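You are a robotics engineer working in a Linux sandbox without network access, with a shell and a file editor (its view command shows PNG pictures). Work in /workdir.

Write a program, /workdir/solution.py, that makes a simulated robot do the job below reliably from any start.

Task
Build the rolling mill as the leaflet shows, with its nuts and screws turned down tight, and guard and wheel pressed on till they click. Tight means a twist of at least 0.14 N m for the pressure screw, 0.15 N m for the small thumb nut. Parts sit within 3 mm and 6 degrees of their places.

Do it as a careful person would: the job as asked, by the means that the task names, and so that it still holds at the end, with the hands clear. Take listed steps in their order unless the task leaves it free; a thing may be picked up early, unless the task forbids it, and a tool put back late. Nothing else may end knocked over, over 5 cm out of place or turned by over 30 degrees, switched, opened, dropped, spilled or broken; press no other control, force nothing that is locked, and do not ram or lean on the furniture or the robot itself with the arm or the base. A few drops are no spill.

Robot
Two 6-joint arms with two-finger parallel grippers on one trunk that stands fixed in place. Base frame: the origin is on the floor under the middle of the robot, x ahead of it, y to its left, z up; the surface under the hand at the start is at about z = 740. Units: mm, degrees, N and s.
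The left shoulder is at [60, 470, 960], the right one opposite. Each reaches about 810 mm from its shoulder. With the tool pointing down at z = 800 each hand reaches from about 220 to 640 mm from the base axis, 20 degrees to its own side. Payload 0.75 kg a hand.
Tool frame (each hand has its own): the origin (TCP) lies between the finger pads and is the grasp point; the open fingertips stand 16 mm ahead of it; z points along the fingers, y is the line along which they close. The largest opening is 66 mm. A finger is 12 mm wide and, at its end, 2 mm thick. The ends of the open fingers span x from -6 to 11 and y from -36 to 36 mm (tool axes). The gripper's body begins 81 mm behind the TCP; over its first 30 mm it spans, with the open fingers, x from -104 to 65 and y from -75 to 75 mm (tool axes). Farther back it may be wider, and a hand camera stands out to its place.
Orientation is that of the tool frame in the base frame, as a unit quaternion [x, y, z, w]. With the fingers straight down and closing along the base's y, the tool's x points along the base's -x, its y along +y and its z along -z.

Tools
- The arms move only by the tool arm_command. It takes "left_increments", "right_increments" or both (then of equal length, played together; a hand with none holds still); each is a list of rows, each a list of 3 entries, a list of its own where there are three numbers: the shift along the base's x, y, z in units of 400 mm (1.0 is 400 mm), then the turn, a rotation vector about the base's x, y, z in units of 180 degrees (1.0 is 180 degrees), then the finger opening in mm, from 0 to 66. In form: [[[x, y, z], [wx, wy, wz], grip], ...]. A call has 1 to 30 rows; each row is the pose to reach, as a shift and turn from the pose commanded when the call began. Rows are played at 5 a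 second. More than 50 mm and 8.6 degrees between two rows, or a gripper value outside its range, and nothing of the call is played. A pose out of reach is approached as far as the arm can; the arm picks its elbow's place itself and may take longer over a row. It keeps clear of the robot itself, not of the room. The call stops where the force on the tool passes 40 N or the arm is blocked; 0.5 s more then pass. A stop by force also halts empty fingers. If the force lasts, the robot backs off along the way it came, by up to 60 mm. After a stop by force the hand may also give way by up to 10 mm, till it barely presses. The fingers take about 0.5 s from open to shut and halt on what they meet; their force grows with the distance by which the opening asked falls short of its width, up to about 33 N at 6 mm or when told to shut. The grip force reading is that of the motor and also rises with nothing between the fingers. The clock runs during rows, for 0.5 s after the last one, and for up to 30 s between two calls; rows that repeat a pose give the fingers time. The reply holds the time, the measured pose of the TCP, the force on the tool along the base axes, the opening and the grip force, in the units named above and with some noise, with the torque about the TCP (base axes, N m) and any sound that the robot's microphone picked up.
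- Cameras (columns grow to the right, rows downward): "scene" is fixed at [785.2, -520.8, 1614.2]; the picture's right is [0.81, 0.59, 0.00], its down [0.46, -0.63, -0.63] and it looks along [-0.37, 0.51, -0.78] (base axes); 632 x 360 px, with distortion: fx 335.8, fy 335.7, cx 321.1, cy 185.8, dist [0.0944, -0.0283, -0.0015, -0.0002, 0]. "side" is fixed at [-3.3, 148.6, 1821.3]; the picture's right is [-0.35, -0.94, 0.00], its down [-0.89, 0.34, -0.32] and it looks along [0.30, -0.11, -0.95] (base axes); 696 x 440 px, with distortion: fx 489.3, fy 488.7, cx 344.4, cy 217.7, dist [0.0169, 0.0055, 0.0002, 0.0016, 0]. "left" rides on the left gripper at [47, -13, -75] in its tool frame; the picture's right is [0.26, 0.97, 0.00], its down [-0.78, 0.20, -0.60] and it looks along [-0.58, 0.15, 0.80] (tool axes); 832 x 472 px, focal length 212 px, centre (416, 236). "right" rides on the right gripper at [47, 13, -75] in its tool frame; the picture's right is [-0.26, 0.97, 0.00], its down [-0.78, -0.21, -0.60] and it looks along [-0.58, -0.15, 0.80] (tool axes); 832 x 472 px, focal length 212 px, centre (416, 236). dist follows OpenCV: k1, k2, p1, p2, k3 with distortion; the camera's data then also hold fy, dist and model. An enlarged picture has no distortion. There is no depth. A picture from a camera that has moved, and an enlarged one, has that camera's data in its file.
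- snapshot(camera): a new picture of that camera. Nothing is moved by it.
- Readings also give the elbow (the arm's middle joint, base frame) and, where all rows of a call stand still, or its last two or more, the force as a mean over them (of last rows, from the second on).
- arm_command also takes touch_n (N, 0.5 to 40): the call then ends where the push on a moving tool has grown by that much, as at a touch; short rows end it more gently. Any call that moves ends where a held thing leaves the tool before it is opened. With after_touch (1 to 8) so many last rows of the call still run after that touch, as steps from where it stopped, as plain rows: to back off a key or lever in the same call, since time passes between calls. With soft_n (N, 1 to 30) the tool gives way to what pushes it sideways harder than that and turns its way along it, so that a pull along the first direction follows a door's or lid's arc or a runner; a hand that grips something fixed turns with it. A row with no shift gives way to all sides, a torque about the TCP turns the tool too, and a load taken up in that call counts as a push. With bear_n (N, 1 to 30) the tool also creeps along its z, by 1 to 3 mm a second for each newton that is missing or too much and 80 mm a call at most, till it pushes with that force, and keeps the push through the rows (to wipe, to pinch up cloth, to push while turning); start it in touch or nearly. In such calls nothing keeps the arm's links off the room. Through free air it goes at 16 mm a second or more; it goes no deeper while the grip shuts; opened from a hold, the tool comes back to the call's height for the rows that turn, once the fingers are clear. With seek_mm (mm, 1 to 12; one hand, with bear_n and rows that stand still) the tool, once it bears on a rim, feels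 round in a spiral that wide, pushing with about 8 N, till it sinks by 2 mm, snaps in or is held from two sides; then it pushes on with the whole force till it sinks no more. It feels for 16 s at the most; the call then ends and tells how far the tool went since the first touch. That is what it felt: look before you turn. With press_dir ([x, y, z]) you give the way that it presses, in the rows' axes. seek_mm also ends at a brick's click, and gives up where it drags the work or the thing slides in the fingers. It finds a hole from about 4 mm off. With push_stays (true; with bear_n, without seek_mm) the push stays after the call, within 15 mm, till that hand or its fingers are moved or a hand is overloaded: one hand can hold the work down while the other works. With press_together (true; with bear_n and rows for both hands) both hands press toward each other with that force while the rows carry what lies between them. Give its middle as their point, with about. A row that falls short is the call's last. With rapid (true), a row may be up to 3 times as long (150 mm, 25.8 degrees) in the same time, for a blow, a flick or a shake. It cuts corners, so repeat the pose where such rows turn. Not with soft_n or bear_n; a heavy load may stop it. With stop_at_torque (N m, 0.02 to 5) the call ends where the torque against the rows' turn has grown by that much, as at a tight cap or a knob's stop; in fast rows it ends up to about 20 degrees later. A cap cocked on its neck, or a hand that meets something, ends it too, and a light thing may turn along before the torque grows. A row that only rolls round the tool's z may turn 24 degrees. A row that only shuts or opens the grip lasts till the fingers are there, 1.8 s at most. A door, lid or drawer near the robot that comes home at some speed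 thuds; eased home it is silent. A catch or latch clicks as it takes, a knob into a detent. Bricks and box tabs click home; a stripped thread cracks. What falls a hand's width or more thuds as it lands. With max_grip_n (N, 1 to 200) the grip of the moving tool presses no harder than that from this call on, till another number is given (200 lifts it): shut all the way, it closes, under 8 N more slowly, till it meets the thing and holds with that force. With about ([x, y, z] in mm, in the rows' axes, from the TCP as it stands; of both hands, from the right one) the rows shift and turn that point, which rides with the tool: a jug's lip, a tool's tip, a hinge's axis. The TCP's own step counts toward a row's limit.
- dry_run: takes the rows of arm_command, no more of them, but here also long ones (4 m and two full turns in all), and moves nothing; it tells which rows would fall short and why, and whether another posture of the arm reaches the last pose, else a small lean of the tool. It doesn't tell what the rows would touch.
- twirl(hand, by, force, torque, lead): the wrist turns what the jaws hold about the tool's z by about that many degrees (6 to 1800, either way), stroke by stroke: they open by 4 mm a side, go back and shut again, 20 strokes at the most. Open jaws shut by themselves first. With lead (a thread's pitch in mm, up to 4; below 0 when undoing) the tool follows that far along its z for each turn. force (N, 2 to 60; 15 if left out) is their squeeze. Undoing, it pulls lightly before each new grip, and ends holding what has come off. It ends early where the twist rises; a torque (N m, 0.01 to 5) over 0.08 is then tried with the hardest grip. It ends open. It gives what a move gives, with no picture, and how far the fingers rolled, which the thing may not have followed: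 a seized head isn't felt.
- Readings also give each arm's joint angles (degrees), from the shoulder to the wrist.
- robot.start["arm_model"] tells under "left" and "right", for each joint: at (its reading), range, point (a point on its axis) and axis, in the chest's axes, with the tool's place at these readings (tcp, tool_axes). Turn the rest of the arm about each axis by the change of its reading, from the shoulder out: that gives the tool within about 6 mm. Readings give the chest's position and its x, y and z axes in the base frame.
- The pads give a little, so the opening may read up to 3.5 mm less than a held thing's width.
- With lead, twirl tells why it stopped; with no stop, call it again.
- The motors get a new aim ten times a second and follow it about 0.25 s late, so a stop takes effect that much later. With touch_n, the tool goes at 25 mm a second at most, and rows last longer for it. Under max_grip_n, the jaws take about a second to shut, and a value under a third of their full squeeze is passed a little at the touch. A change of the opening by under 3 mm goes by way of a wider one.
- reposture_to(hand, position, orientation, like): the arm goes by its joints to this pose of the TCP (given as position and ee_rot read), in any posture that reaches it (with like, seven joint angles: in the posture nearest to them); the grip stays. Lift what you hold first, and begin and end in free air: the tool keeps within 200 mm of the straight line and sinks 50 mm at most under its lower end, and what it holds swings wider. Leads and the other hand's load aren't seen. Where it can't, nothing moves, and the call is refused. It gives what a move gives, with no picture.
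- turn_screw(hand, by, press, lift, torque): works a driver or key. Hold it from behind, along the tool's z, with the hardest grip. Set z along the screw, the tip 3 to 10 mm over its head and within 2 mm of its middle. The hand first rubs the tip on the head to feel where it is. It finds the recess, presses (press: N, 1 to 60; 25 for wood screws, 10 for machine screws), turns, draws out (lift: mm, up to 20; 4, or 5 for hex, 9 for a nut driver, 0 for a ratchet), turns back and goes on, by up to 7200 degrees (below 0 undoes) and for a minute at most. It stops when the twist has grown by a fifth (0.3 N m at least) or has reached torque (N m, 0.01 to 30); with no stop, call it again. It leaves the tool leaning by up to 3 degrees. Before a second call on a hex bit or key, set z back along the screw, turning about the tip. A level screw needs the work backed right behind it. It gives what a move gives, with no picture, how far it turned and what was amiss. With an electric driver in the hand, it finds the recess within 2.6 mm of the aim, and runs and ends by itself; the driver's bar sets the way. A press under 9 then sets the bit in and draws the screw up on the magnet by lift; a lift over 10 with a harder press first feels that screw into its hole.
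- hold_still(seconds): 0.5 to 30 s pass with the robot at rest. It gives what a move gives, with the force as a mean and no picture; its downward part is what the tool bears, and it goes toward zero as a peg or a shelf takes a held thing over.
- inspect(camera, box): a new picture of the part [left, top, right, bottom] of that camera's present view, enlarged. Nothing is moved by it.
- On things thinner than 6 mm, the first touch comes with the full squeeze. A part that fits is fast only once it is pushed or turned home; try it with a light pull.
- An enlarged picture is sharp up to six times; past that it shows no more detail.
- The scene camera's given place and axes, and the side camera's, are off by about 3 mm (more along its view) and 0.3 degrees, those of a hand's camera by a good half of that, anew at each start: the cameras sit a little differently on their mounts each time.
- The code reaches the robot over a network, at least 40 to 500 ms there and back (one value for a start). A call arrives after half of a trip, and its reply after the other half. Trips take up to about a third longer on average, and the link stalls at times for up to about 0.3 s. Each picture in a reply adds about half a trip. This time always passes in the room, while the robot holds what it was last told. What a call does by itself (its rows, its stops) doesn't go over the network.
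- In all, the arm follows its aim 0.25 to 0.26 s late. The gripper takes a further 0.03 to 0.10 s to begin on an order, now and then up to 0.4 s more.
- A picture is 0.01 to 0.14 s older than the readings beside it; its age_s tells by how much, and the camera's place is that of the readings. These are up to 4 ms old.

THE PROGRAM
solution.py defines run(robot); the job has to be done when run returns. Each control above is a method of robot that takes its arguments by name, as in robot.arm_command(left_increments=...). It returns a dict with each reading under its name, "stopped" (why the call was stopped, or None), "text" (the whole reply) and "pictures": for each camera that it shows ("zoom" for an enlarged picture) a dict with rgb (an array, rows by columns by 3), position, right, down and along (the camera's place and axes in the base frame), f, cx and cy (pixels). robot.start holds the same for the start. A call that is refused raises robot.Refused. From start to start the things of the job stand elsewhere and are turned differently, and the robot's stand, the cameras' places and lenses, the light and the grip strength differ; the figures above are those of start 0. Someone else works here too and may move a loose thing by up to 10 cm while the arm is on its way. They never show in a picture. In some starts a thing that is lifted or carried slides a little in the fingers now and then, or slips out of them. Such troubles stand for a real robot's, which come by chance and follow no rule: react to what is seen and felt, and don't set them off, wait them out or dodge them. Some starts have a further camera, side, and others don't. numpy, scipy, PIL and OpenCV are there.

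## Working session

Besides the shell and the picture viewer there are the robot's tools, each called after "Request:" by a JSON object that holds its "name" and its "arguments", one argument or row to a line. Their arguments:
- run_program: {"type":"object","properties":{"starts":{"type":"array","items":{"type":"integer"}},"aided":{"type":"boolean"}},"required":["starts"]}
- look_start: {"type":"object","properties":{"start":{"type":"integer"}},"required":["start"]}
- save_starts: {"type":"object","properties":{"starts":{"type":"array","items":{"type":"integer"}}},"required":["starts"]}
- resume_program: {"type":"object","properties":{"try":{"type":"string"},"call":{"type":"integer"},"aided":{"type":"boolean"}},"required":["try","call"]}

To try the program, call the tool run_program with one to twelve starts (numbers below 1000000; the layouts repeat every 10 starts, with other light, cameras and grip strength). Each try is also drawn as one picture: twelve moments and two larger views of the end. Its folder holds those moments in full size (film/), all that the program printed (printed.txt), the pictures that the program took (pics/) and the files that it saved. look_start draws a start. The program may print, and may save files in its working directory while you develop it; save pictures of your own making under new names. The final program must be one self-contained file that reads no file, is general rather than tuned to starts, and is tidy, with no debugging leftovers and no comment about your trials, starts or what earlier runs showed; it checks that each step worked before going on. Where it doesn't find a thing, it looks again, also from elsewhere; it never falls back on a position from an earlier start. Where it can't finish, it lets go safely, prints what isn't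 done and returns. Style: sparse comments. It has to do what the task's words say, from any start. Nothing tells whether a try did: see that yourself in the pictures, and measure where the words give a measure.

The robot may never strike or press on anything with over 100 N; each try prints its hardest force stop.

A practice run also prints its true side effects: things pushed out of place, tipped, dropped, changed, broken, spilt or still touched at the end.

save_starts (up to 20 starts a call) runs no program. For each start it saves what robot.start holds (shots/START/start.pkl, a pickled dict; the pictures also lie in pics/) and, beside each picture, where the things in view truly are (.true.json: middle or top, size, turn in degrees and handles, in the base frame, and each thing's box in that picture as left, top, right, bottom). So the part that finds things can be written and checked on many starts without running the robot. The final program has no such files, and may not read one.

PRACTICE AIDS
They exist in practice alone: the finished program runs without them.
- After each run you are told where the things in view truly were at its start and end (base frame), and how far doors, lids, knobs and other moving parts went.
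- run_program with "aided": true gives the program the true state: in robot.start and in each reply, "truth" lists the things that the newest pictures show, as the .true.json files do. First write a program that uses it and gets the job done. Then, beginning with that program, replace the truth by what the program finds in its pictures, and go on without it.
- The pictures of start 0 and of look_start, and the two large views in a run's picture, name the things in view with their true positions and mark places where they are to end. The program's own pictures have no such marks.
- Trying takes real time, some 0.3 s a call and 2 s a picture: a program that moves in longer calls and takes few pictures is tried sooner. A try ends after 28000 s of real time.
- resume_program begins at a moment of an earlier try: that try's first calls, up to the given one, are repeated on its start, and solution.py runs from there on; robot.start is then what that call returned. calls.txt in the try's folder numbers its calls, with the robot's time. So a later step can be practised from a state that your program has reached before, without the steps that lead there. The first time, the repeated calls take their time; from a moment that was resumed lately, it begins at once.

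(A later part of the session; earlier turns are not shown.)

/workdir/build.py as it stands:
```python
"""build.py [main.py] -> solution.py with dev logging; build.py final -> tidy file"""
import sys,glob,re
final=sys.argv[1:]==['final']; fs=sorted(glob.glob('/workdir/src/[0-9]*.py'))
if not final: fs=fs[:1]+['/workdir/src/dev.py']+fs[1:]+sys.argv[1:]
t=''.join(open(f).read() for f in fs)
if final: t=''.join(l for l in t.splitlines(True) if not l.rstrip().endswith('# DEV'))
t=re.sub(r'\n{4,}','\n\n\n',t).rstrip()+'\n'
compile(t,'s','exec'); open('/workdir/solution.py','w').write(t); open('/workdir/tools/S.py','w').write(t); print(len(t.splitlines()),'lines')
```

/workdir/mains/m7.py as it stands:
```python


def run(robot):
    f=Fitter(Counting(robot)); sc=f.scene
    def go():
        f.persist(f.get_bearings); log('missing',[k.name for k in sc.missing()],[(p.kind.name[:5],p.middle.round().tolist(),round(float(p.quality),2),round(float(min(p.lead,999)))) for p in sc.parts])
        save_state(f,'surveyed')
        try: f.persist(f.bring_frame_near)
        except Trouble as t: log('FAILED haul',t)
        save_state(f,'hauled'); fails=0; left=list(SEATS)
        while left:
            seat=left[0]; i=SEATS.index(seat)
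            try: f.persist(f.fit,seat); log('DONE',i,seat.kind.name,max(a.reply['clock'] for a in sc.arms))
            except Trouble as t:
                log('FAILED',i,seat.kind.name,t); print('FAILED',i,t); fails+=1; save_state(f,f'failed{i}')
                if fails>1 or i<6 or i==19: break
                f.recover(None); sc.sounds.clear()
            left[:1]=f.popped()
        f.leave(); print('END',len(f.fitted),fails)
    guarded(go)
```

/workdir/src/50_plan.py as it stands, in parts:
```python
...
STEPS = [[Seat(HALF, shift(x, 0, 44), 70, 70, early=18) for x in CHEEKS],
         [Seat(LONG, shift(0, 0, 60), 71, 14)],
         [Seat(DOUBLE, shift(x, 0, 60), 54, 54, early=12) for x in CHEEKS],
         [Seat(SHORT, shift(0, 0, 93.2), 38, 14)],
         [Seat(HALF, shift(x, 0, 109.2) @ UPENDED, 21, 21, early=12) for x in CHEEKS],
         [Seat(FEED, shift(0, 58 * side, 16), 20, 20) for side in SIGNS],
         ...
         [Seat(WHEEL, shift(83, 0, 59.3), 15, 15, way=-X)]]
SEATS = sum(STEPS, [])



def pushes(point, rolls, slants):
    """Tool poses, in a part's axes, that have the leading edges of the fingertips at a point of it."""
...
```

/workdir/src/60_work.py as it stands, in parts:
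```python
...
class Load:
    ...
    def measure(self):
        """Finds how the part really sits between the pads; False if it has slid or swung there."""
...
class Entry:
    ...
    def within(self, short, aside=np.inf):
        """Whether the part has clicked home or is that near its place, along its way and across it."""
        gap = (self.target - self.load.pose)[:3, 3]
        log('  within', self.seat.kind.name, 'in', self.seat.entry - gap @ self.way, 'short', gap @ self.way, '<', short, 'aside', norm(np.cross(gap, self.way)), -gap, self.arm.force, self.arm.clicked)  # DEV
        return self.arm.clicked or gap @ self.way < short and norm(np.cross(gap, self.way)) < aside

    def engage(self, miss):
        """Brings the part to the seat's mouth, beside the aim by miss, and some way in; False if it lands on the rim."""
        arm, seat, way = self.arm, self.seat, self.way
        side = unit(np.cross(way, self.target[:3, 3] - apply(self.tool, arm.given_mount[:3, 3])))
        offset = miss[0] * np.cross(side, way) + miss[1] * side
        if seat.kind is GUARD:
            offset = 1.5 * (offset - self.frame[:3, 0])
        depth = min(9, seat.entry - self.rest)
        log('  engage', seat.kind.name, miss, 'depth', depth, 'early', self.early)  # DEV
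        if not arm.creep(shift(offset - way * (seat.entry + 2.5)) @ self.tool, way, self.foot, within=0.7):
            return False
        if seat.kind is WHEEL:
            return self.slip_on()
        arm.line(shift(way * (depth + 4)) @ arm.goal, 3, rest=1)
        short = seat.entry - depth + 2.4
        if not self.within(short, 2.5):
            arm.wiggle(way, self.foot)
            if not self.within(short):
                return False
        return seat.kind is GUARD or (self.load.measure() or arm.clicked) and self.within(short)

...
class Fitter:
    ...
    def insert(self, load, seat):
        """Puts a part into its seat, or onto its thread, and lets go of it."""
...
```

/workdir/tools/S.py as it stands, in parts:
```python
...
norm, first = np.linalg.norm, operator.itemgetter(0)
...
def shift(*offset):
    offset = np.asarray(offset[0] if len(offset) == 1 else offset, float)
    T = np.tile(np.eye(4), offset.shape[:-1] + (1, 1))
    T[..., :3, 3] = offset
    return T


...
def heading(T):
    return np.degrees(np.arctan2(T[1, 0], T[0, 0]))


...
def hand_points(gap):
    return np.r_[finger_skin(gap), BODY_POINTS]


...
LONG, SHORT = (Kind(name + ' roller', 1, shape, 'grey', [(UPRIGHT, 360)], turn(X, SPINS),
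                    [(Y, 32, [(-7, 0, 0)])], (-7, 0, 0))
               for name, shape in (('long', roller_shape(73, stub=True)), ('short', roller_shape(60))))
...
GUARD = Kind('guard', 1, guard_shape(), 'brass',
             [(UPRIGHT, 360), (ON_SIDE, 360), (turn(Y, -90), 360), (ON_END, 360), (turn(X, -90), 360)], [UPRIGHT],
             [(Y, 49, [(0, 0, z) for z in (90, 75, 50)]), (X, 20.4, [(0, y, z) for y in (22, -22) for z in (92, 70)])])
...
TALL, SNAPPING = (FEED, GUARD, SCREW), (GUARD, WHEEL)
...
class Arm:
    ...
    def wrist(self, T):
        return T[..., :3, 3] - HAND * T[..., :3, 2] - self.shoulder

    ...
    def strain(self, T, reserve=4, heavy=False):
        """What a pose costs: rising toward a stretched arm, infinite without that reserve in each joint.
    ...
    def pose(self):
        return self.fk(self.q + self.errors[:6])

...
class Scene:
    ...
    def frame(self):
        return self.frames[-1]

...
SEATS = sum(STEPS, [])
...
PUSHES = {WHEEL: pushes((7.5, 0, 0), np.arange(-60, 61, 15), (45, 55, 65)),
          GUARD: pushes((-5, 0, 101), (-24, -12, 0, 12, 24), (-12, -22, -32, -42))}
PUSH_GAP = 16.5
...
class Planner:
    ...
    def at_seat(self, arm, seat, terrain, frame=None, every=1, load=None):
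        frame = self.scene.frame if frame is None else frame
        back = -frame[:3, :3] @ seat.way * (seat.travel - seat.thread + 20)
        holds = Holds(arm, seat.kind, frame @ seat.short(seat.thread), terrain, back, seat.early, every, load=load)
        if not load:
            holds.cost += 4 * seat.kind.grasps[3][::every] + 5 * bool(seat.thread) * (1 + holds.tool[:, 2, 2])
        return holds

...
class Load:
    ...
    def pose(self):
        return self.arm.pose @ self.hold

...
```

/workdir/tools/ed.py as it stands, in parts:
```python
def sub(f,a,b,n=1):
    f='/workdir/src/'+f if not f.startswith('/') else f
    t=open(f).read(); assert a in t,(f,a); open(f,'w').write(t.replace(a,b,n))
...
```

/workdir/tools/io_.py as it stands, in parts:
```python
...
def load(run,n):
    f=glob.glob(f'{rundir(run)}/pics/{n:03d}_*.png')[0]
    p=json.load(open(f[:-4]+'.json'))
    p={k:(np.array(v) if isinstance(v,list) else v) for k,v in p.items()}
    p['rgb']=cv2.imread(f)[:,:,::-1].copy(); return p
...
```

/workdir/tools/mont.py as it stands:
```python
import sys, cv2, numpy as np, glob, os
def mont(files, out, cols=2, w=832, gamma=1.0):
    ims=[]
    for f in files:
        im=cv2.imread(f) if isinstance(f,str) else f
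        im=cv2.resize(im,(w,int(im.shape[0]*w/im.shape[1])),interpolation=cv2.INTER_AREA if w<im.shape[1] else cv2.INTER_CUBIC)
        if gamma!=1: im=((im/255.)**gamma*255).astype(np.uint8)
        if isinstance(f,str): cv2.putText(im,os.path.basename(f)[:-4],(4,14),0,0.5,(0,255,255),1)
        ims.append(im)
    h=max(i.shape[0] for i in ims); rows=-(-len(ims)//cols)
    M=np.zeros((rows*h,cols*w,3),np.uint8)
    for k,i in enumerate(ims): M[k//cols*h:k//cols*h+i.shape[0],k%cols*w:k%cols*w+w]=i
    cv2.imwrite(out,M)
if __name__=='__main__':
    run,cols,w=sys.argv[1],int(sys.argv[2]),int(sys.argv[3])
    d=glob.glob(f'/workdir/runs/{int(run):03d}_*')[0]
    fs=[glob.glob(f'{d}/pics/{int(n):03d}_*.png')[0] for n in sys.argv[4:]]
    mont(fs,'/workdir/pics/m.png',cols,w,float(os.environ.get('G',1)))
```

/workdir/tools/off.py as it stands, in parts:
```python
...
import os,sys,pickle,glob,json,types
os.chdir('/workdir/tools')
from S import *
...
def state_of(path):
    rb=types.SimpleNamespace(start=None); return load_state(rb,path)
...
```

```bash
cd /workdir && cat src/40_scene.py src/42_survey.py
```

```text
# ---------------------------------------------------------------- the scene

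FRAME_SPOTS = (480, 30), (400, 30), (580, 30), (480, 180), (480, -120)


class Scene:
    """Where things are, and how the arms truly stand."""

    def __init__(self, robot):
        self.robot, self.sounds = robot, []
        self.arms = [Arm(robot, name, self.sounds) for name in ('left', 'right')]
        self.frames, self.sightings = [], []
        self.parts, self.boards, self.overviews = [], [], []
        self.traces, self.decoys = [], []
        far = (CELLS[..., 0] > 660) & (abs(CELLS[..., 1] - 75) < 325)
        self.backdrop = (TABLE + np.where(far, 260, 145 * (CELLS[..., 0] > 200))).astype('f4')
        self.inland, self.busy, self.load, self.unsure = None, None, None, False

    @property
    def frame(self):
        return self.frames[-1]

    def things(self, but=(), boards=True):
        """The shapes and poses of all that is known, but for what is in a hand."""
        but = [*but, self.load and self.load.part]
        things = [(FRAME, self.frame)] if self.frames and FRAME not in but else []
        return things + self.boards * boards + [
            (part.kind.shape, part.pose if part.seat is None else self.frame @ part.seat)
            for part in self.parts if part not in but]

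    def mounted(self, frame, but=None):
        """The shapes and poses of the fitted parts, were the frame to stand so."""
        return [(part.kind.shape, frame @ part.seat) for part in self.parts if part.seat is not None and part is not but]

    def terrain(self, but=()):
        """The fitted guard gets a wider berth: a brush undoes its catch."""
        berth = [(GUARD.shape, self.frame @ shift(1.5, 0, 4) @ part.seat) for part in self.parts
                 if part.kind is GUARD and part.seat is not None and part not in but]
        return Terrain(self.backdrop, self.things(but) + berth)

    def travel(self, arm, T, terrain=None, opening=None, rest=1):
        """Rises, crosses at the lowest height that is clear, and comes down to T."""
        terrain, load = terrain or self.terrain(), self.load
        if self.busy is not arm:
            self.park(self.busy)
            self.busy = arm
        points, clearance = hand_points(max(arm.gap, opening or 0)), 16
        if load and load.arm is arm:
            points, clearance = np.r_[points, apply(load.hold, load.shape.corners)], 20 + 14 * load.kind.heavy
        arm.bound_for, end = T, arm.joints(T)
        least = TABLE + (75 + 20 * len(arm.mishaps)) * (norm(T[:2, 3] - arm.goal[:2, 3]) > 120)
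        for z in np.arange(min(arm.goal[2, 3], T[2, 3]), TABLE + 360, 12):
            up, down = arm.straight(arm.want, arm.raised(arm.goal, z), 25), arm.straight(end, arm.raised(T, z), 25)
            across = arm.fk(np.linspace(up[-1], down[-1], 30) + arm.errors[:6])
            if terrain.room(across, points, 14).min() > clearance and apply(across, points)[..., 2].min() > least:
                break
        path = [up, arm.sweep(up[-1], down[-1]), down[-2::-1], [end]]
        arm.grip, arm.trim = arm.grip if opening is None else opening, np.zeros(6)
        if not arm.play(np.concatenate(path), rest):
            raise Trouble(f'the {arm.name} arm met something on its way')
        if rest > 2:
            arm.settle()

    def park(self, arm):
        if arm:
            self.busy = arm
            self.travel(arm, shift(250, -500 * arm.sign, TABLE + 250) @ DOWN, rest=0)
            self.busy = None

    def look(self, arm, point, distance, wrist=None, unlike=()):
        """Brings the point into view: with the least motion, the wrist as given, or unlike some earlier rays."""
        terrain, poses = self.terrain(), arm.viewpoints(point, distance)
        joints = arm.joints(poses)
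        cost = arm.strain(poses) + norm(joints - arm.want, axis=1) / 30
        if wrist is not None:
            cost += norm(joints[:, (3, 5)] - wrist, axis=1) / 8
        for ray in unlike:
            cost += np.maximum(35 - angle(point - apply(poses, arm.given_mount[:3, 3]), ray), 0) / 3
        for k in np.argsort(cost)[:300]:
            if cost[k] < np.inf and terrain.room(poses[k], hand_points(OPEN), 14) > 20:
                self.travel(arm, poses[k], terrain, OPEN, rest=3)
                return True
        return False

    def note(self, view, fit):
        """Adds a sighting of the frame and fits the arms' errors and the frame's place to all."""
        to_camera = np.kron(np.eye(2), view.pose[:3, :3].T)
        spread = np.linalg.inv(to_camera @ fit.weight @ to_camera.T + 1e-4 * np.eye(6))
        weight = np.linalg.cholesky(np.linalg.inv(spread + np.diag([0.05] * 3 + [0.2] * 3) ** 2)).T
        self.sightings.append((self.arms.index(view.arm), len(self.frames) - 1, view.joints,
                               inv(view.pose) @ fit.pose, weight))
        self.adjust()
        log('note', view.arm.name, fit.score, fit.seen, 'miss', self.miss, 'err', view.arm.errors, 'frame', self.frame[:2, 3], heading(self.frame))  # DEV

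    def adjust(self):
        which, stand, joints, seen, weights = map(np.array, zip(*self.sightings))
        likely = np.tile([1.5, 0.4, 0.6, 3, 1.5, 2.5] + [0.2] * 3 + [1.5] * 3, 2)

        def frames(x):
            return shift(np.c_[x[24::3], x[25::3], np.full(len(self.frames), TABLE)]) @ turn(Z, x[26::3])

        def misses(x):
            cameras = np.zeros((len(which), 4, 4))
            for k, arm in enumerate(self.arms):
                cameras[which == k] = arm.true_poses(joints[which == k], x[12 * k:12 * k + 12])[1]
            steps = step_between(inv(cameras) @ frames(x)[stand], seen, FRAME.centre)
            weighed = (weights @ steps[..., None])[..., 0]
            weighed /= np.sqrt(1 + (weighed ** 2).mean(1, keepdims=True) / 4) ** 0.75
            return np.r_[weighed.ravel(), x[:24] / likely, (x - start)[24:] / 1000]

        start = np.concatenate([arm.errors for arm in self.arms]
                               + [(T[0, 3], T[1, 3], heading(T)) for T in self.frames])
        x = least_squares(misses, start, max_nfev=12).x
        self.arms[0].errors, self.arms[1].errors, self.frames = x[:12], x[12:24], list(frames(x))
        self.miss = misses(x)[:6 * len(which)].reshape(-1, 6).std(1).round(1)[-12:]  # DEV

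    def find_frame(self, arm, spots, moved=True):
        """Looks for the frame round each spot in turn, knowing nothing of how it stands."""
        for spot in spots:
            if not self.look(arm, np.r_[spot, TABLE + 50], 380):
                continue
            view = arm.snapshot()
            for blob in blobs(blue(view), 900)[:2]:
                middle = view.ground(np.argwhere(blob).mean(0)[::-1], TABLE + 35)
                if not 250 < middle[0] < 750 or abs(middle[1]) > 350 or not self.look(arm, middle, 370):
                    continue
                view = arm.zoom(arm.pixels(middle + grid(100, 100, (-35, 100), 300)))
                mask = blue(view)
                starts = [fit.pose @ half for blob in blobs(mask, 3000)[:1] for fit in
                          search(FRAME, view, mask, blob, turn(Z, np.arange(0, 360, 5))) for half in HALF_TURNS]
                fits = [Fit(FRAME, T, [view], 8, self.mounted(T)) for T in starts + self.frames[-1:]]
                log('find', [round(float(f.score), 2) for f in fits])  # DEV
                best = max(fits, key=lambda fit: fit.score, default=None)
                if best and best.score > 0.4:
                    if moved:
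                        self.frames.append(best.pose)
                    self.note(view, best)
                    self.unsure = False
                    return
                break
        raise Trouble('the frame was not found')

    def refind_frame(self, arm):
        """Measures the frame after it has been moved, from where the hand is if it can."""
        view = arm.snapshot()
        fit = Fit(FRAME, self.frame, [view], 10, self.things(but=[FRAME], boards=False), ON_TABLE)
        log('  refind', fit.score, fit.seen, step_between(self.frame, fit.pose), fit.pose[:2, 3], heading(fit.pose))  # DEV
        if fit.score < 0.6:
            return self.find_frame(arm, [self.frame[:2, 3], *FRAME_SPOTS])
        self.note(view, fit)
        self.unsure = False

    def calibrate(self, arm):
        for distance, wrist in ((300, (-40, 80)), (220, (35, 130)), (280, (40, -20)),
                                (200, (-30, -90)), (330, (0, -130))):
            if self.look(arm, apply(self.frame, (0, 0, 55)), distance, wrist):
                view = arm.close_up(FRAME, self.frame, 10)
                fit = Fit(FRAME, self.frame, [view], 8)
                if fit.score > 0.35:
                    self.note(view, fit)

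    def spot(self, view, within=520):
        """Identifies whatever has a part's colour in a whole view and is not yet accounted for."""
        ground = view.ground(np.dstack(np.mgrid[:472, :832][::-1]), TABLE + 10)
        near = (ground[..., 0] > 200) & (norm(ground - view.pose[:3, 3], axis=2) < within)
        if self.inland is not None:
            near &= sample(self.inland, ground) > 0
        masks = colours(view)
        for colour in ('red', 'grey', 'dark', 'brass', 'copper'):
            kinds = [SCREW, YOKE] if colour == 'dark' else [k for k in KINDS if k.colour == colour]
            tried = np.zeros(near.shape, bool)
            for _ in range(12):
                open_to = near & ~tried & view.uncovered(self.sure_things(), 3)
                blob = next((b for b in blobs(masks[colour] & open_to, 12) if part_sized(view, b, masks)), None)
                if blob is None:
                    break
                pixels, place = np.argwhere(blob)[:, ::-1], ground[blob].mean(0)
                tried |= blob
                if not self.missing() and any(norm(place - at) < 25 for shade, at in self.decoys if shade == colour):
                    continue
                slack = 14 * view.scale(place)
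                zoom = view.arm.zoom(np.r_[pixels - slack, pixels + slack])
                part = self.identify(zoom, colour, carried_over(grown(blob, 1), view, zoom), kinds)
                log('  spot', colour, place, part and (part.kind.name, part.quality, part.middle))  # DEV
                if part:
                    tried = tried & ~blob | (view.silhouette(part.thing) > 0)
                    self.enter(part)
                else:
                    self.decoys.append((colour, place))

    def sure_things(self):
        return self.things(but=[part for part in self.parts if part.quality < 0.58], boards=False)

    def identify(self, view, colour, region, kinds):
        others, mask = self.sure_things(), colours(view)[colour]
        blob = (mask > 0) & region & view.uncovered(others)
        found = recognise(view, mask, blob, kinds, others) if blob.sum() > 50 else None
        if found is None:
            return None
        kind, fit, quality = found
        if view.silhouette((kind.shape, fit.pose))[blob].mean() < 0.1:
            return None
        if kind in (LONG, SHORT):
            kind = roller_kind(view.arm.close_up(LONG.shape, fit.pose), fit.pose)
        if kind is None or quality < 0.5 and kind not in self.missing():
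            return None
        fit, lead = righted(kind, fit, view, others)
        return Part(kind, fit.pose, quality, view, lead)

    def enter(self, part):
        """Adds a sighting to the parts, as a new one or as a second view of a known one."""
        rivals = [other for other in self.parts if other.seat is None and other.same_as(part)]
        if not rivals:
            part.ground()
        best = max(rivals + [part], key=lambda p: p.quality + p.examined)
        for other in rivals + [part]:
            if other is not best and other.kind is best.kind and not best.examined:
                best.correct(other.middle - best.middle, other.spread)
                best.lead += other.belief(best.pose)
        if best.lead < 0:
            best.pose, best.lead = best.pose @ LOOKALIKES[best.kind][0], -best.lead
        self.parts = [other for other in self.parts if other not in rivals] + [best]

    def missing(self, least=0.47):
        """The kinds of which some parts are not found."""
        return [kind for kind in KINDS if sum(p.kind is kind and p.quality > least for p in self.parts) < kind.count]

    def weed(self):
        """Keeps the likeliest parts of each kind."""
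        self.parts = [part for kind in KINDS for part in
                      sorted((p for p in self.parts if p.kind is kind), key=lambda p: -p.quality)[:kind.count]]

    def lose(self, part):
        log('lost', part.kind.name, part.middle)  # DEV
        self.parts.remove(part)
        self.traces.append((part.kind, part.middle))

    def overview(self, arm, x, y, pitch, yaw=0):
        T = shift(x, -y * arm.sign, TABLE + 255) @ turn(Z, yaw * arm.sign) @ turn(Y, -pitch) @ DOWN
        if arm.strain(T) == np.inf:
            return
        self.travel(arm, T, opening=OPEN, rest=2)
        view = arm.snapshot()
        if arm.table_hue is None:
            arm.table_hue = table_hue(view)
        self.overviews.append(view)
        self.spot(view)

    def survey(self):
        for arm in self.arms[::-1]:
            for x, pitch in ((400, 0), (255, 0), (490, 14), (500, 32)):
                self.overview(arm, x, 270, pitch)
        self.chart()
        self.seek()
        self.chart()

    def seek(self, kinds=KINDS):
        """Looks from more and more places until the parts of those kinds are accounted for."""
        places = [(400, 270, 0), (255, 270, 0), (470, 270, 14), (480, 270, 32), (330, 90, 5, 40),
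                  (440, 110, 25, 40), (270, 470, 0), (440, 470, 8), (540, 450, 25), (250, 90, 0, 40),
                  (380, 300, 10, 60), (380, 300, 10, -60)]
        for place, arm in itertools.product(places[4:] + places[:4], self.arms):
            if not set(kinds) & set(self.missing()):
                return
            self.overview(arm, *place)

    def track(self):
        """Looks round the places where parts have gone astray."""
        while self.traces:
            self.rummage(*self.traces.pop())

    def rummage(self, kind, place):
        """Looks at a place from several sides; a part that no one view shows is sought in all of them together."""
        point, views = np.r_[place[:2], TABLE + 15], []
        arms = sorted(self.arms, key=lambda arm: norm(point - arm.shoulder) - 150 * (arm is self.busy))
        for arm, distance in zip(np.repeat(arms, (3, 2)), (260, 230, 300, 260, 230)):
            if kind not in self.missing(0.57):
                return
            if self.look(arm, point, distance, unlike=[point - view.pose[:3, 3] for view in views]):
                views.append(arm.snapshot())
                self.update(views[-1], 480)
        if kind not in self.missing(0.57) or len(views) < 2:
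            return
        others = self.sure_things()
        for view in views:
            fit = Fit(FRAME, self.frame, [view], 6, others[1:], ON_TABLE)
            if fit.score > 0.5:
                view.pose, view.tool = self.frame @ inv(fit.pose) @ np.array([view.pose, view.tool])
        quality, fit = hunt(kind, views, others, np.r_[place[:2], TABLE])
        log('rummage', kind.name, quality, np.array(fit.info), (inv(self.frame) @ fit.pose)[:3])  # DEV
        [show(view, [(kind.shape, fit.pose)], others) for view in views]  # DEV
        if quality > 0.5:
            part = Part(kind, fit.pose, max(quality, 0.6), views[0])
            self.parts = [p for p in self.parts if p.quality > 0.57 or not p.same_as(part)] + [part]

    def chart(self):
        """Works out the boards' places, the table's extent, and what else stands on it."""
        self.weed()
        masks = [colours(view) for view in self.overviews]
        wood = charted(self.overviews, [m['wood'] for m in masks], TABLE + 8) > 0.3
        outlines = [cv2.minAreaRect(CELLS[blob].astype('f4')) for blob in blobs(grown(grown(wood, -2), 2), 1200)[:3]]
        poses = [shift(*centre, TABLE) @ turn(Z, slant + k * 90) for centre, _, slant in outlines for k in range(4)]
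        self.boards = []
        for shape, kind, holder in zip(BOARDS, (LONG, WHEEL), ((35, 5, 33), (90, -92, 56))):
            for part in [part for part in self.parts if part.kind is kind][:bool(poses)]:
                T = min(poses, key=lambda T: norm(apply(T, holder) - part.middle))
                views = sorted(self.overviews, key=lambda v: -v.edges(shape, T)[3] * v.scale(T[:3, 3]))
                fit = Fit(shape, T, views[:1], 14, self.things(boards=False), prior=ON_TABLE)
                log('board', fit.score, fit.seen, step_between(T, fit.pose), fit.pose[:3, 3], heading(fit.pose))  # DEV
                self.boards.append((shape, levelled(fit.pose)))
        bare = [grown(grown(m['table'], -1), 1) | ~view.uncovered(self.things(), 3)
                for view, m in zip(self.overviews, masks)]
        clear = blobs(grown(grown(charted(self.overviews, bare, TABLE) > 0.45, -2), 2), 1)[0]
        top = np.zeros(clear.shape, 'u1')
        footprint(top, CELLS[clear], 1, CELL)
        self.inland = CELL * cv2.distanceTransform(grown(top, 1), cv2.DIST_L2, 5)
        unknown = grown(grown((top.cumsum(0) > 3) & ~clear, -7), 7)
        rise = np.zeros(unknown.shape, 'f4')
        for k in range(1, len(rise)):
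            rise[k] = unknown[k] * np.clip(rise[k - 1] + 1.8 * CELL, 15, 260)
        self.backdrop = TABLE + rise

    def floor(self, points):
        """The height of the table, or of a board, under each point."""
        heights = np.full(points.shape[:-1], TABLE)
        for shape, T in self.boards:
            heights[(abs((points[..., :2] - T[:2, 3]) @ T[:2, :2]) < shape.solids[0].max(0)[:2]).all(-1)] += 8.6
        return heights

    def bedded(self, part):
        """A part's pose without the few mm by which it seems to float or to sink into its floor."""
        corners = apply(part.pose, part.kind.shape.corners)
        gap = (corners[:, 2] - self.floor(corners)).min()
        return shift(0, 0, -gap if abs(gap) < 6 else 0) @ part.pose

    def examine(self, arm, part, reach=12, least=0.33):
        """Measures a loose part anew from where the hand is; False if it is not there."""
        kind, others = part.kind, self.things(but=[part], boards=False)
        view = arm.close_up(kind.shape, part.pose, reach)
        fit = Fit(kind.shape, part.pose, [view], reach / 2, others)
        mask, outline = colours(view)[kind.colour], view.silhouette(part.thing)
        amid = part.middle[2] > TABLE + 55 or (outline & view.silhouette(others[0])).sum() > 0.6 * outline.sum()
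        if amid and FRAME.distance(apply(inv(self.frame), part.middle)) < 30:
            quality = presence(kind, fit, [view], others)
        else:
            blob = (grown(outline, reach * view.scale(part.middle) / 3) & mask & view.uncovered(others)) > 0
            if blob.sum() < 50:
                return False
            lowest = apply(part.pose, kind.shape.corners)[:, 2].min()
            fits = search(kind.shape, view, mask, blob, [placed(part.pose, 0)], others, 1, lowest) + [fit]
            quality, fit = max(((likeness(kind, fit, view, mask, others), fit) for fit in fits), key=first)
            again = recognise(view, mask, blob, [kind], others) if quality < 0.58 else None
            if again and again[2] > 1.1 * quality:
                _, fit, quality = again
        log('  examine', kind.name, quality, np.array(getattr(fit, 'info', 0)), step_between(part.pose, fit.pose, kind.shape.centre))  # DEV
        if quality < least:
            show(view, [(kind.shape, fit.pose)], others)  # DEV
            return False
        fit, part.lead = righted(kind, fit, view, others, part.belief(fit.pose))
        part.pose, part.spread = fit.pose, Part(kind, fit.pose, quality, view).spread
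        part.quality, part.examined = max(quality, 0.6), True
        show(view, [part.thing], others)  # DEV
        return True

    def make_sure(self, arm, part):
        """Looks at a part from other sides while it is in doubt which way round it lies."""
        unlike = [part.middle - arm.camera[:3, 3]]
        while part.kind in LOOKALIKES and part.lead < 10 + part.kind.shape.radius / 3 and len(unlike) < 3:
            if not self.look(arm, part.middle, 130 + part.kind.shape.radius, unlike=unlike):
                break
            unlike.append(part.middle - arm.camera[:3, 3])
            self.examine(arm, part, least=0.45)
        return len(unlike) == 1

    def update(self, view, within, target=None):
        """Takes in what has gone from the nearer part of a whole view, and what has come into it."""
        for part in [p for p in self.parts if p.seat is None and norm(p.middle - view.pose[:3, 3]) < within]:
            corners = apply(part.pose, part.kind.shape.corners)
            if part is not target and view.sees(corners, self.things(but=[part], boards=False)).mean() > 0.9:
                body = view.silhouette(part.thing)
                if view.shade(part.kind.colour)[grown(body, 7 * view.scale(part.middle)) > 0].sum() < 0.12 * body.sum():
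                    self.lose(part)
        self.spot(view, within)

    def review(self, arm, target):
        """Measures anew what stands close to a part that is about to be grasped."""
        for part in [p for p in self.parts if p is not target and p.seat is None]:
            corners = apply(part.pose, part.kind.shape.corners)
            close = target.kind.shape.distance(apply(inv(target.pose), corners)).min() < 30
            if close and arm.sees(corners).mean() > 0.7:
                self.examine(arm, part, least=0.5)
        self.update(arm.snapshot(), 260, target)

    def sight_frame(self, arm, focus, reach=6):
        """The frame's pose as this hand's camera has it, with most weight on the given points of it."""
        others = self.things(but=[FRAME], boards=False)
        if self.load:
            others.append((self.load.shape, self.load.pose))
        views = [arm.snapshot(), arm.zoom(arm.pixels(apply(self.frame, focus)))]
        fit = Fit(FRAME, self.frame, views[:1], reach, others, ON_TABLE)
        fit = Fit(FRAME, fit.pose, views, 1.5, others, ON_TABLE)
        log('  frame', fit.score, fit.seen, step_between(self.frame, fit.pose, np.mean(focus, 0)))  # DEV
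        [show(view, [(FRAME, fit.pose)], others) for view in views]  # DEV
        self.unsure = fit.score < 0.55
        if fit.score < 0.35:
            raise Trouble('the frame is not where it was')
        if fit.score > 0.65 and norm(step_between(self.frame, fit.pose)[2:5]) > 4:
            self.frames.append(levelled(fit.pose))
        return fit.pose


def levelled(T):
    return shift(*T[:2, 3], TABLE) @ turn(Z, heading(T))


def table_hue(view):
    ground = view.ground(np.dstack(np.mgrid[:472, :832][::-1]), TABLE)
    shades = hues(view, 1)[view.uncovered(margin=4) & (abs(ground[..., :2] - (480, 0)) < (140, 560)).all(2)]
    return np.median(shades[(shades[:, 0] < 0.03) & (shades[:, 1] > -0.12)], 0)


def blue(view):
    red, green, blue = np.moveaxis(np.log(cv2.GaussianBlur(view.rgb, (0, 0), 1.0) + 6.0), -1, 0)
    return ((blue - red > 0.3) & (blue - green > 0.12)).astype('f4')
```

```bash
cd /workdir && cat > /tmp/e.py <<'E'
import sys; sys.path.insert(0,'/workdir/tools')
from ed import *
sub('60_work.py','''        return self.arm.clicked or gap @ self.way < short and norm(np.cross(gap, self.way)) < aside
''','''        clicked = self.seat.kind in SNAPPING and self.arm.clicked
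        return clicked or gap @ self.way < short and norm(np.cross(gap, self.way)) < aside
''')
sub('60_work.py','''seat.kind is GUARD or (self.load.measure() or arm.clicked) and self.within(short)''','''seat.kind is GUARD or self.load.measure() and self.within(short)''')
sub('50_plan.py','''SEATS = sum(STEPS, [])



def''','''SEATS = sum(STEPS, [])


def''')
E
python3 /tmp/e.py; python3 build.py mains/m7.py && python3 tools/lint.py; cd tools && time python3 mock.py 038_start44/hauled "[0,2,10,11,12,13,14,15,16,17,18,19]"; cat off.py
```

```text
2694 lines
attribute? holds items 2640
route half bearing 11.8 left [366.  78. 740.] 0
route half bearing 3.1 right seat 0
done 0 59
route long roller 28.9 left seat 27.1
done 2 102
route guard 14.7 right [330.  66. 740.] 62.5
route guard 1.6 left seat 107.6
done 10 184
route yoke 0.8 right seat 139.6
done 11 216
route yoke 3.2 right seat 215.5
done 12 242
route nut 1.5 right seat 241.7
done 13 266
route nut 1.6 right seat 265.9
done 14 293
route nut 2.5 right seat 293.2
done 15 319
route nut 4.4 right seat 319.5
done 16 349
route pressure screw 1.1 right seat 348.9
done 17 374
route pressure screw 1.1 right seat 374.4
done 18 400
route wheel 2.9 right seat 400.1
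done 19 433
"""offline access to a run's pictures with its calibration"""
import os,sys,pickle,glob,json,types
os.chdir('/workdir/tools')
from S import *
import S
from mont import mont
S.log=lambda *a:None
def rundirs(run): return sorted(glob.glob(f'/workdir/runs/{int(run):03d}_start*'),key=lambda d:int(d.split('start')[-1]))
def picture(f):
    p=json.load(open(f[:-4]+'.json')); p['rgb']=cv2.imread(f)[:,:,::-1].copy(); return p
def arms_of(d):
    c=pickle.load(open(d+'/cal.pkl','rb')); rb=types.SimpleNamespace(start=pickle.load(open('/workdir/shots/0/start.pkl','rb')))
    sc=Scene(rb)
    for a,e,m in zip(sc.arms,c['errors'],c['mount']): a.errors=e; a.given_mount=m; a.gap=66
    sc.frames=[c['frame']]
    if '/015_' in d:
        sc.sightings=[(s[0],0,*s[2:]) for s in c['sight']]; sc.adjust(); sc.adjust()
    return sc,c
def overlay(view,things,gamma=.8,others=(),k=1):
    im=((view.rgb[:,:,::-1]/255.)**gamma*255).astype('u1').copy(); im=cv2.resize(im,None,fx=k,fy=k,interpolation=cv2.INTER_CUBIC)
    for sh,T in things:
        for x,y in (view.edges(sh,T,[o for o in others if o[1] is not T])[1]+.5)*k-.5: cv2.circle(im,(int(x*16),int(y*16)),13,(0,255,0),-1,cv2.LINE_AA,4)
    return im
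def truth(n):
    o={}
    for f in glob.glob(f'/workdir/shots/{n%10}/pics/*.true.json'):
        j=json.load(open(f)); j=j['things'] if isinstance(j,dict) and 'things' in j else j
        for t in j: o[(t['name'],tuple(t['centre']))]=t
    return list(o.values())
def view_of(run,n,arm):
    return View(picture(glob.glob(f'{rundirs(run)[0]}/pics/{n:03d}_*.png')[0]),arm)
def tri(*obs):
    A=np.zeros((3,3)); b=np.zeros(3)
    for v,uv in obs:
        d=unit(v.ground(uv,0)-v.pose[:3,3]); M=np.eye(3)-np.outer(d,d); A+=M; b+=M@v.pose[:3,3]
    return np.linalg.solve(A,b)
def scene_of(n):
    sc,c=arms_of(rundirs(15)[n]); s=pickle.load(open(f'/workdir/tools/scene{n}.pkl','rb'))
    v=types.SimpleNamespace(pose=shift(400,0,1050))
    sc.parts=[Part(KINDS[k],T,q,v) for k,T,q in s['parts']]; sc.boards=[(BOARDS[k],T) for k,T in s['boards']]; sc.backdrop,sc.inland=s['backdrop'],s['inland']; sc.missing(); return sc
def state_of(path):
    rb=types.SimpleNamespace(start=None); return load_state(rb,path)
def surveyed(n): return state_of(f'/workdir/runs/020_start{20+n}/surveyed.pkl')
def tmap(sc,but=(),marks=()):
    h=sc.terrain(but).maps[0]-TABLE; im=cv2.applyColorMap((np.clip(h/260,0,1)**.5*255).astype('u1'),cv2.COLORMAP_TURBO)
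    im[(sc.inland.repeat(4,0).repeat(4,1)<=0)]//=2
    for p in marks: cv2.circle(im,(int(p[1]-CORNER[1]),int(p[0]-CORNER[0])),2,(255,255,255),-1)
    return im[::-1,::-1][100:,100:1500]
def find_pic(d,o):
    """the raw picture behind overlay o"""
    import re
    lines=open(d+'/log.txt').read(); n=len(re.findall(r'\[o\d+\]',lines)); fs=sorted(glob.glob(d+'/pics/*.png'),key=lambda f:int(os.path.basename(f).split('_')[0]))
    ref=cv2.imread(f'{d}/o{o:03d}.jpg',0)[::8,::8].astype('f4'); k=int(len(fs)*o/n); best=(-1,None)
    for f in sorted(fs,key=lambda f:abs(fs.index(f)-k)):
        im=cv2.imread(f,0)[::8,::8].astype('f4')
        if im.shape==ref.shape: best=max(best,(np.corrcoef(im.ravel(),ref.ravel())[0,1],f))
        if best[0]>.97: break
    return best[1]
real	0m37.945s
user	0m35.342s
sys	0m1.277s
```

```bash
cd /workdir && ls runs | tail -20; ls runs/04*/hauled.pkl runs/03[89]*/hauled.pkl; cat > tools/t30.py <<'E'
from off import *
import S
for path in sorted(glob.glob('/workdir/runs/04*/hauled.pkl')+glob.glob('/workdir/runs/03[89]*/hauled.pkl')):
    f=state_of(path); sc=f.scene
    out=[]
    for i,seat in enumerate(SEATS):
        part=next((p for p in sc.parts if p.kind is seat.kind and p.seat is None),None)
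        if part is None: continue
        if i in (11,12,15,16,18):
            terrain=sc.terrain([part])
            out.append(f"{i}:{min(f.planner.at_seat(a,seat,terrain).cost.min() for a in sc.arms):.1f}")
        part.seat=seat.pose; f.fitted[seat]=part
        if i in (10,12,16,18):
            g=SEATS[10]; poses=g.pose@PUSHES[GUARD]
            terrain=sc.terrain([p for p in sc.parts if p.kind in (GUARD,LONG)])
            tools,o=sc.frame@poses,shift(0,0,30)
            room=terrain.room(tools,hand_points(PUSH_GAP),6)
            steep=np.where(room>5,5*tools[:,2,2],np.inf)
            costs=np.array([arm.strain(tools)+arm.strain(o@tools)+steep+(np.maximum(norm(arm.wrist(tools),axis=1)-480,0)/40)**2 for arm in sc.arms])
            out.append(f"[push@{i} n{(room>5).sum()} {costs.min():.1f} k{costs.argmin()}]")
    print(path.split('/')[-2],np.round(sc.frame[:2,3]),round(heading(sc.frame)),*out)
E
cd tools && python3 t30.py
```

```text
036_start31
036_start33
036_start39
037_start31
038_start42
038_start44
038_start45
038_start46
039_start43
039_start47
039_start48
039_start52
040_start41
040_start49
040_start50
040_start53
041_start54
041_start55
041_start56
041_start57
runs/038_start42/hauled.pkl
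runs/038_start44/hauled.pkl
runs/038_start45/hauled.pkl
runs/038_start46/hauled.pkl
runs/039_start43/hauled.pkl
runs/039_start47/hauled.pkl
runs/039_start48/hauled.pkl
runs/039_start52/hauled.pkl
runs/040_start41/hauled.pkl
runs/040_start49/hauled.pkl
runs/040_start50/hauled.pkl
runs/040_start53/hauled.pkl
runs/041_start54/hauled.pkl
runs/041_start55/hauled.pkl
runs/041_start56/hauled.pkl
runs/041_start57/hauled.pkl
038_start42 [526.  82.] -94 [push@10 n24 -3.9 k13] 11:0.1 12:0.0 [push@12 n22 -3.9 k13] 15:0.4 16:0.1 [push@16 n22 -3.9 k13]
038_start44 [372. -95.] -94 [push@10 n24 -3.9 k13] 11:0.0 12:0.0 [push@12 n21 -3.9 k13] 15:0.1 16:0.0 [push@16 n21 -3.9 k13] 18:0.1 [push@18 n6 -2.9 k32]
038_start45 [325.  19.] 96 [push@10 n24 -4.9 k42] 11:0.0 12:0.0 [push@12 n21 -4.5 k52] 15:0.0 16:0.1 [push@16 n21 -4.5 k52] 18:0.1 [push@18 n4 -2.7 k73]
038_start46 [340. -72.] 95 [push@10 n24 -4.8 k42] 11:0.0 12:0.0 [push@12 n22 -4.7 k41] 15:0.0 16:0.0 [push@16 n21 -4.3 k52] 18:0.1 [push@18 n6 -2.5 k77]
039_start43 [373.  -3.] 102 [push@10 n24 -4.7 k41] 11:0.0 12:0.0 [push@12 n21 -4.4 k52] 15:0.0 16:0.1 [push@16 n21 -4.4 k52] 18:0.1 [push@18 n6 -2.8 k77]
039_start47 [408. 119.] -84 [push@10 n24 -4.8 k2] 11:0.0 12:0.0 [push@12 n21 -4.4 k12] 15:0.0 16:0.0 [push@16 n21 -4.4 k12] 18:0.1 [push@18 n6 -2.8 k37]
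039_start48 [341.   2.] -102 [push@10 n24 -4.8 k2] 11:0.0 12:0.0 [push@12 n21 -4.4 k12] 15:0.1 16:0.0 [push@16 n21 -4.4 k12] 18:0.1 [push@18 n6 -2.7 k37]
039_start52 [362.  24.] -86 [push@10 n24 -4.9 k2] 11:0.0 12:0.0 [push@12 n21 -4.5 k12] 15:0.0 16:0.0 [push@16 n21 -4.5 k12]
040_start41 [362.  -1.] -103 [push@10 n24 -4.7 k3] 11:0.0 12:0.0 [push@12 n21 -4.5 k12] 15:0.1 16:0.0 [push@16 n21 -4.5 k12] 18:0.1 [push@18 n4 -2.9 k37]
040_start49 [419. 110.] 180 [push@10 n24 5.5 k3] 11:0.0 12:0.0 [push@12 n24 5.5 k3] 15:0.1 16:0.0 [push@16 n22 5.7 k8] 18:0.1 [push@18 n12 inf k0]
040_start50 [407.  99.] 178 [push@10 n24 4.9 k3] 11:0.0 12:0.0 [push@12 n24 4.9 k3] 15:0.1 16:0.0 [push@16 n22 5.1 k8] 18:0.1 [push@18 n8 inf k0]
040_start53 [381.  -1.] 100 [push@10 n24 -4.8 k41] 11:0.0 12:0.0 [push@12 n21 -4.4 k52] 15:0.0 16:0.1 [push@16 n21 -4.4 k52] 18:0.1 [push@18 n4 -2.8 k73]
041_start54 [371. -76.] -124 [push@10 n24 -1.6 k18] 11:0.1 12:0.0 [push@12 n22 -1.6 k18] 15:0.1 16:0.1 [push@16 n21 -1.6 k18] 18:0.1 [push@18 n6 -1.0 k38]
041_start55 [361.  -2.] 97 [push@10 n24 -4.8 k42] 11:0.0 12:0.0 [push@12 n22 -4.8 k41] 15:0.0 16:0.1 [push@16 n21 -4.5 k52] 18:0.1 [push@18 n6 -2.8 k73]
041_start56 [373. -11.] 101 [push@10 n24 -4.7 k41] 11:0.0 12:0.0 [push@12 n21 -4.3 k52] 15:0.0 16:0.1 [push@16 n21 -4.3 k52] 18:0.1 [push@18 n4 -2.7 k77]
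041_start57 [409. 120.] -84 [push@10 n24 -4.8 k2] 11:0.0 12:0.0 [push@12 n21 -4.4 k12] 15:0.0 16:0.0 [push@16 n21 -4.4 k12] 18:0.1 [push@18 n5 -2.8 k37]
```

```bash
cd /workdir && rm -rf old/src_042 && cp -r src old/src_042 && python3 build.py mains/m7.py
```

```text
2694 lines
```

Request:
{"name": "run_program", "arguments": {
  "starts": [51,58,59,60]
}}

```text
start 51: the program ran to its end; ended at 2207 s after 1373 calls; force stops 8, the hardest at 40 N; side effects: none; picture: runs/042_start51/film.png
truly, at the start (base frame, mm): mill frame middle [490.0, 60.0, 810.0], turned -90.0 degrees; long roller middle [516.0, 329.0, 773.0], turned -3.0 degrees; short roller middle [580.0, 339.0, 773.0], turned -3.0 degrees; half bearing middle [436.0, 303.0, 757.0], turned 80.0 degrees; double bearing middle [370.0, 219.0, 762.0], turned 151.0 degrees; half bearing middle [454.0, 403.0, 757.0], turned -93.0 degrees; feed table middle [354.0, -11.0, 773.0], turned 26.0 degrees; cheek yoke middle [424.0, -146.0, 758.0], turned -120.0 degrees; half bearing middle [546.0, 177.0, 748.0], turned 7.0 degrees; double bearing middle [470.0, 480.0, 752.0], turned -93.0 degrees; half bearing middle [382.0, 407.0, 757.0], turned -93.0 degrees; feed table middle [317.0, -389.0, 773.0], turned -164.0 degrees; cheek yoke middle [604.0, -397.0, 749.0], turned 75.0 degrees; pressure screw middle [598.0, -1.0, 770.0], turned -94.0 degrees; small thumb nut middle [454.0, -417.0, 747.0], turned -103.0 degrees; small thumb nut middle [629.0, -219.0, 751.0], turned -79.0 degrees
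truly, at the end (base frame, mm): mill frame middle [359.0, 17.0, 810.0], turned -108.0 degrees; long roller middle [354.0, 0.0, 799.0], turned 162.0 degrees; short roller middle [357.0, 11.0, 832.0], turned -18.0 degrees; half bearing middle [370.0, 49.0, 792.0], turned 72.0 degrees; double bearing middle [341.0, -38.0, 816.0], turned -108.0 degrees; half bearing middle [370.0, 49.0, 841.0], turned 72.0 degrees; feed table middle [410.0, -13.0, 789.0], turned -108.0 degrees; cheek yoke middle [340.0, -38.0, 863.0], turned -108.0 degrees; half bearing middle [341.0, -38.0, 792.0], turned 72.0 degrees; double bearing middle [370.0, 49.0, 816.0], turned -108.0 degrees; half bearing middle [341.0, -38.0, 841.0], turned 72.0 degrees; feed table middle [300.0, 23.0, 789.0], turned 72.0 degrees; cheek yoke middle [370.0, 48.0, 863.0], turned 72.0 degrees; pressure screw middle [370.0, 48.0, 880.0], turned -101.0 degrees; small thumb nut middle [309.0, -27.0, 875.0], turned -36.0 degrees; small thumb nut middle [402.0, 38.0, 875.0], turned 36.0 degrees
END 20 0

start 58: the program ran to its end; ended at 2463 s after 1468 calls; force stops 0; side effects: none; picture: runs/042_start58/film.png
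truly, at the start (base frame, mm): mill frame middle [500.0, 56.0, 810.0], turned -118.0 degrees; long roller middle [522.0, 288.0, 773.0], turned 0.0 degrees; short roller middle [585.0, 302.0, 773.0], turned 0.0 degrees; half bearing middle [345.0, 30.0, 748.0], turned -144.0 degrees; double bearing middle [534.0, 444.0, 756.0], turned -77.0 degrees; half bearing middle [456.0, 359.0, 757.0], turned -90.0 degrees; feed table middle [524.0, -113.0, 782.0], turned 109.0 degrees; cheek yoke middle [451.0, -250.0, 765.0], turned -69.0 degrees; half bearing middle [318.0, 147.0, 748.0], turned -12.0 degrees; double bearing middle [315.0, -43.0, 756.0], turned -59.0 degrees; half bearing middle [384.0, 359.0, 757.0], turned -90.0 degrees; feed table middle [571.0, -405.0, 773.0], turned -67.0 degrees; cheek yoke middle [386.0, -408.0, 749.0], turned -124.0 degrees; pressure screw middle [301.0, -235.0, 770.0], turned -166.0 degrees; small thumb nut middle [399.0, -129.0, 756.0], turned 73.0 degrees; small thumb nut middle [326.0, 86.0, 747.0], turned -149.0 degrees
truly, at the end (base frame, mm): mill frame middle [379.0, 84.0, 810.0], turned -92.0 degrees; long roller middle [379.0, 65.0, 799.0], turned -2.0 degrees; short roller middle [379.0, 78.0, 832.0], turned -2.0 degrees; half bearing middle [377.0, 26.0, 792.0], turned 88.0 degrees; double bearing middle [377.0, 26.0, 816.0], turned -92.0 degrees; half bearing middle [377.0, 27.0, 841.0], turned 88.0 degrees; feed table middle [320.0, 73.0, 789.0], turned -92.0 degrees; cheek yoke middle [379.0, 116.0, 863.0], turned -92.0 degrees; half bearing middle [380.0, 117.0, 792.0], turned -92.0 degrees; double bearing middle [380.0, 117.0, 816.0], turned 88.0 degrees; half bearing middle [380.0, 117.0, 841.0], turned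 -92.0 degrees; feed table middle [437.0, 70.0, 789.0], turned 88.0 degrees; cheek yoke middle [376.0, 26.0, 863.0], turned 88.0 degrees; pressure screw middle [379.0, 116.0, 880.0], turned 117.0 degrees; small thumb nut middle [343.0, 27.0, 875.0], turned 60.0 degrees; small thumb nut middle [411.0, 25.0, 875.0], turned 167.0 degrees
END 20 0

start 59: the program ran to its end; ended at 2298 s after 1531 calls; force stops 1, the hardest at 40 N; side effects: none; picture: runs/042_start59/film.png
truly, at the start (base frame, mm): mill frame middle [554.0, 105.0, 810.0], turned 138.0 degrees; long roller middle [559.0, 360.0, 773.0], turned 0.0 degrees; short roller middle [622.0, 374.0, 773.0], turned 0.0 degrees; half bearing middle [388.0, 155.0, 748.0], turned -132.0 degrees; double bearing middle [395.0, 484.0, 762.0], turned 179.0 degrees; half bearing middle [493.0, 430.0, 757.0], turned -90.0 degrees; feed table middle [369.0, -84.0, 773.0], turned -178.0 degrees; cheek yoke middle [675.0, -327.0, 749.0], turned -74.0 degrees; half bearing middle [366.0, 278.0, 748.0], turned 146.0 degrees; double bearing middle [634.0, 506.0, 752.0], turned -91.0 degrees; half bearing middle [421.0, 430.0, 757.0], turned -90.0 degrees; feed table middle [738.0, -174.0, 773.0], turned 139.0 degrees; cheek yoke middle [480.0, -316.0, 755.0], turned 167.0 degrees; pressure screw middle [591.0, -61.0, 779.0], turned 165.0 degrees; small thumb nut middle [401.0, -355.0, 747.0], turned 176.0 degrees; small thumb nut middle [528.0, -371.0, 747.0], turned -25.0 degrees
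truly, at the end (base frame, mm): mill frame middle [436.0, 123.0, 810.0], turned 131.0 degrees; long roller middle [425.0, 137.0, 799.0], turned -139.0 degrees; short roller middle [433.0, 126.0, 832.0], turned 41.0 degrees; half bearing middle [398.0, 167.0, 792.0], turned -49.0 degrees; double bearing middle [398.0, 167.0, 816.0], turned -49.0 degrees; half bearing middle [398.0, 167.0, 841.0], turned -49.0 degrees; feed table middle [384.0, 94.0, 789.0], turned -50.0 degrees; cheek yoke middle [457.0, 98.0, 863.0], turned 130.0 degrees; half bearing middle [459.0, 98.0, 792.0], turned -49.0 degrees; double bearing middle [458.0, 98.0, 816.0], turned -49.0 degrees; half bearing middle [458.0, 98.0, 841.0], turned -49.0 degrees; feed table middle [773.0, -201.0, 755.0], turned 140.0 degrees; cheek yoke middle [399.0, 167.0, 863.0], turned 131.0 degrees; pressure screw middle [399.0, 167.0, 880.0], turned -139.0 degrees; small thumb nut middle [425.0, 189.0, 875.0], turned 53.0 degrees; small thumb nut middle [373.0, 145.0, 875.0], turned -98.0 degrees
FAILED 9 there is no way to bring a feed table to its place
END 19 1

start 60: the program ran to its end; ended at 2543 s after 1565 calls; force stops 0; side effects: none; picture: runs/042_start60/film.png
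truly, at the start (base frame, mm): mill frame middle [461.0, 80.0, 810.0], turned 145.0 degrees; long roller middle [509.0, 310.0, 773.0], turned 0.0 degrees; short roller middle [572.0, 324.0, 773.0], turned 0.0 degrees; half bearing middle [308.0, 93.0, 748.0], turned 89.0 degrees; double bearing middle [305.0, 309.0, 756.0], turned 80.0 degrees; half bearing middle [443.0, 380.0, 757.0], turned -90.0 degrees; feed table middle [491.0, -158.0, 782.0], turned -84.0 degrees; cheek yoke middle [440.0, -267.0, 766.0], turned -90.0 degrees; half bearing middle [329.0, 247.0, 753.0], turned 180.0 degrees; double bearing middle [334.0, 489.0, 756.0], turned -56.0 degrees; half bearing middle [371.0, 380.0, 757.0], turned -90.0 degrees; feed table middle [438.0, -407.0, 773.0], turned 33.0 degrees; cheek yoke middle [440.0, -319.0, 766.0], turned -90.0 degrees; pressure screw middle [313.0, -259.0, 770.0], turned 175.0 degrees; small thumb nut middle [382.0, -188.0, 756.0], turned 75.0 degrees; small thumb nut middle [364.0, -448.0, 747.0], turned 85.0 degrees
truly, at the end (base frame, mm): mill frame middle [387.0, 76.0, 810.0], turned 117.0 degrees; long roller middle [378.0, 92.0, 799.0], turned -152.0 degrees; short roller middle [384.0, 81.0, 832.0], turned 28.0 degrees; half bearing middle [360.0, 127.0, 792.0], turned -62.0 degrees; double bearing middle [360.0, 127.0, 816.0], turned 118.0 degrees; half bearing middle [360.0, 127.0, 841.0], turned -62.0 degrees; feed table middle [330.0, 60.0, 789.0], turned -62.0 degrees; cheek yoke middle [360.0, 127.0, 863.0], turned -62.0 degrees; half bearing middle [403.0, 46.0, 792.0], turned -62.0 degrees; double bearing middle [402.0, 46.0, 816.0], turned 118.0 degrees; half bearing middle [402.0, 46.0, 841.0], turned 118.0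 degrees; feed table middle [433.0, 113.0, 789.0], turned -63.0 degrees; cheek yoke middle [402.0, 47.0, 863.0], turned -62.0 degrees; pressure screw middle [402.0, 47.0, 880.0], turned -100.0 degrees; small thumb nut middle [372.0, 31.0, 875.0], turned 116.0 degrees; small thumb nut middle [432.0, 62.0, 875.0], turned -130.0 degrees
END 20 0
```

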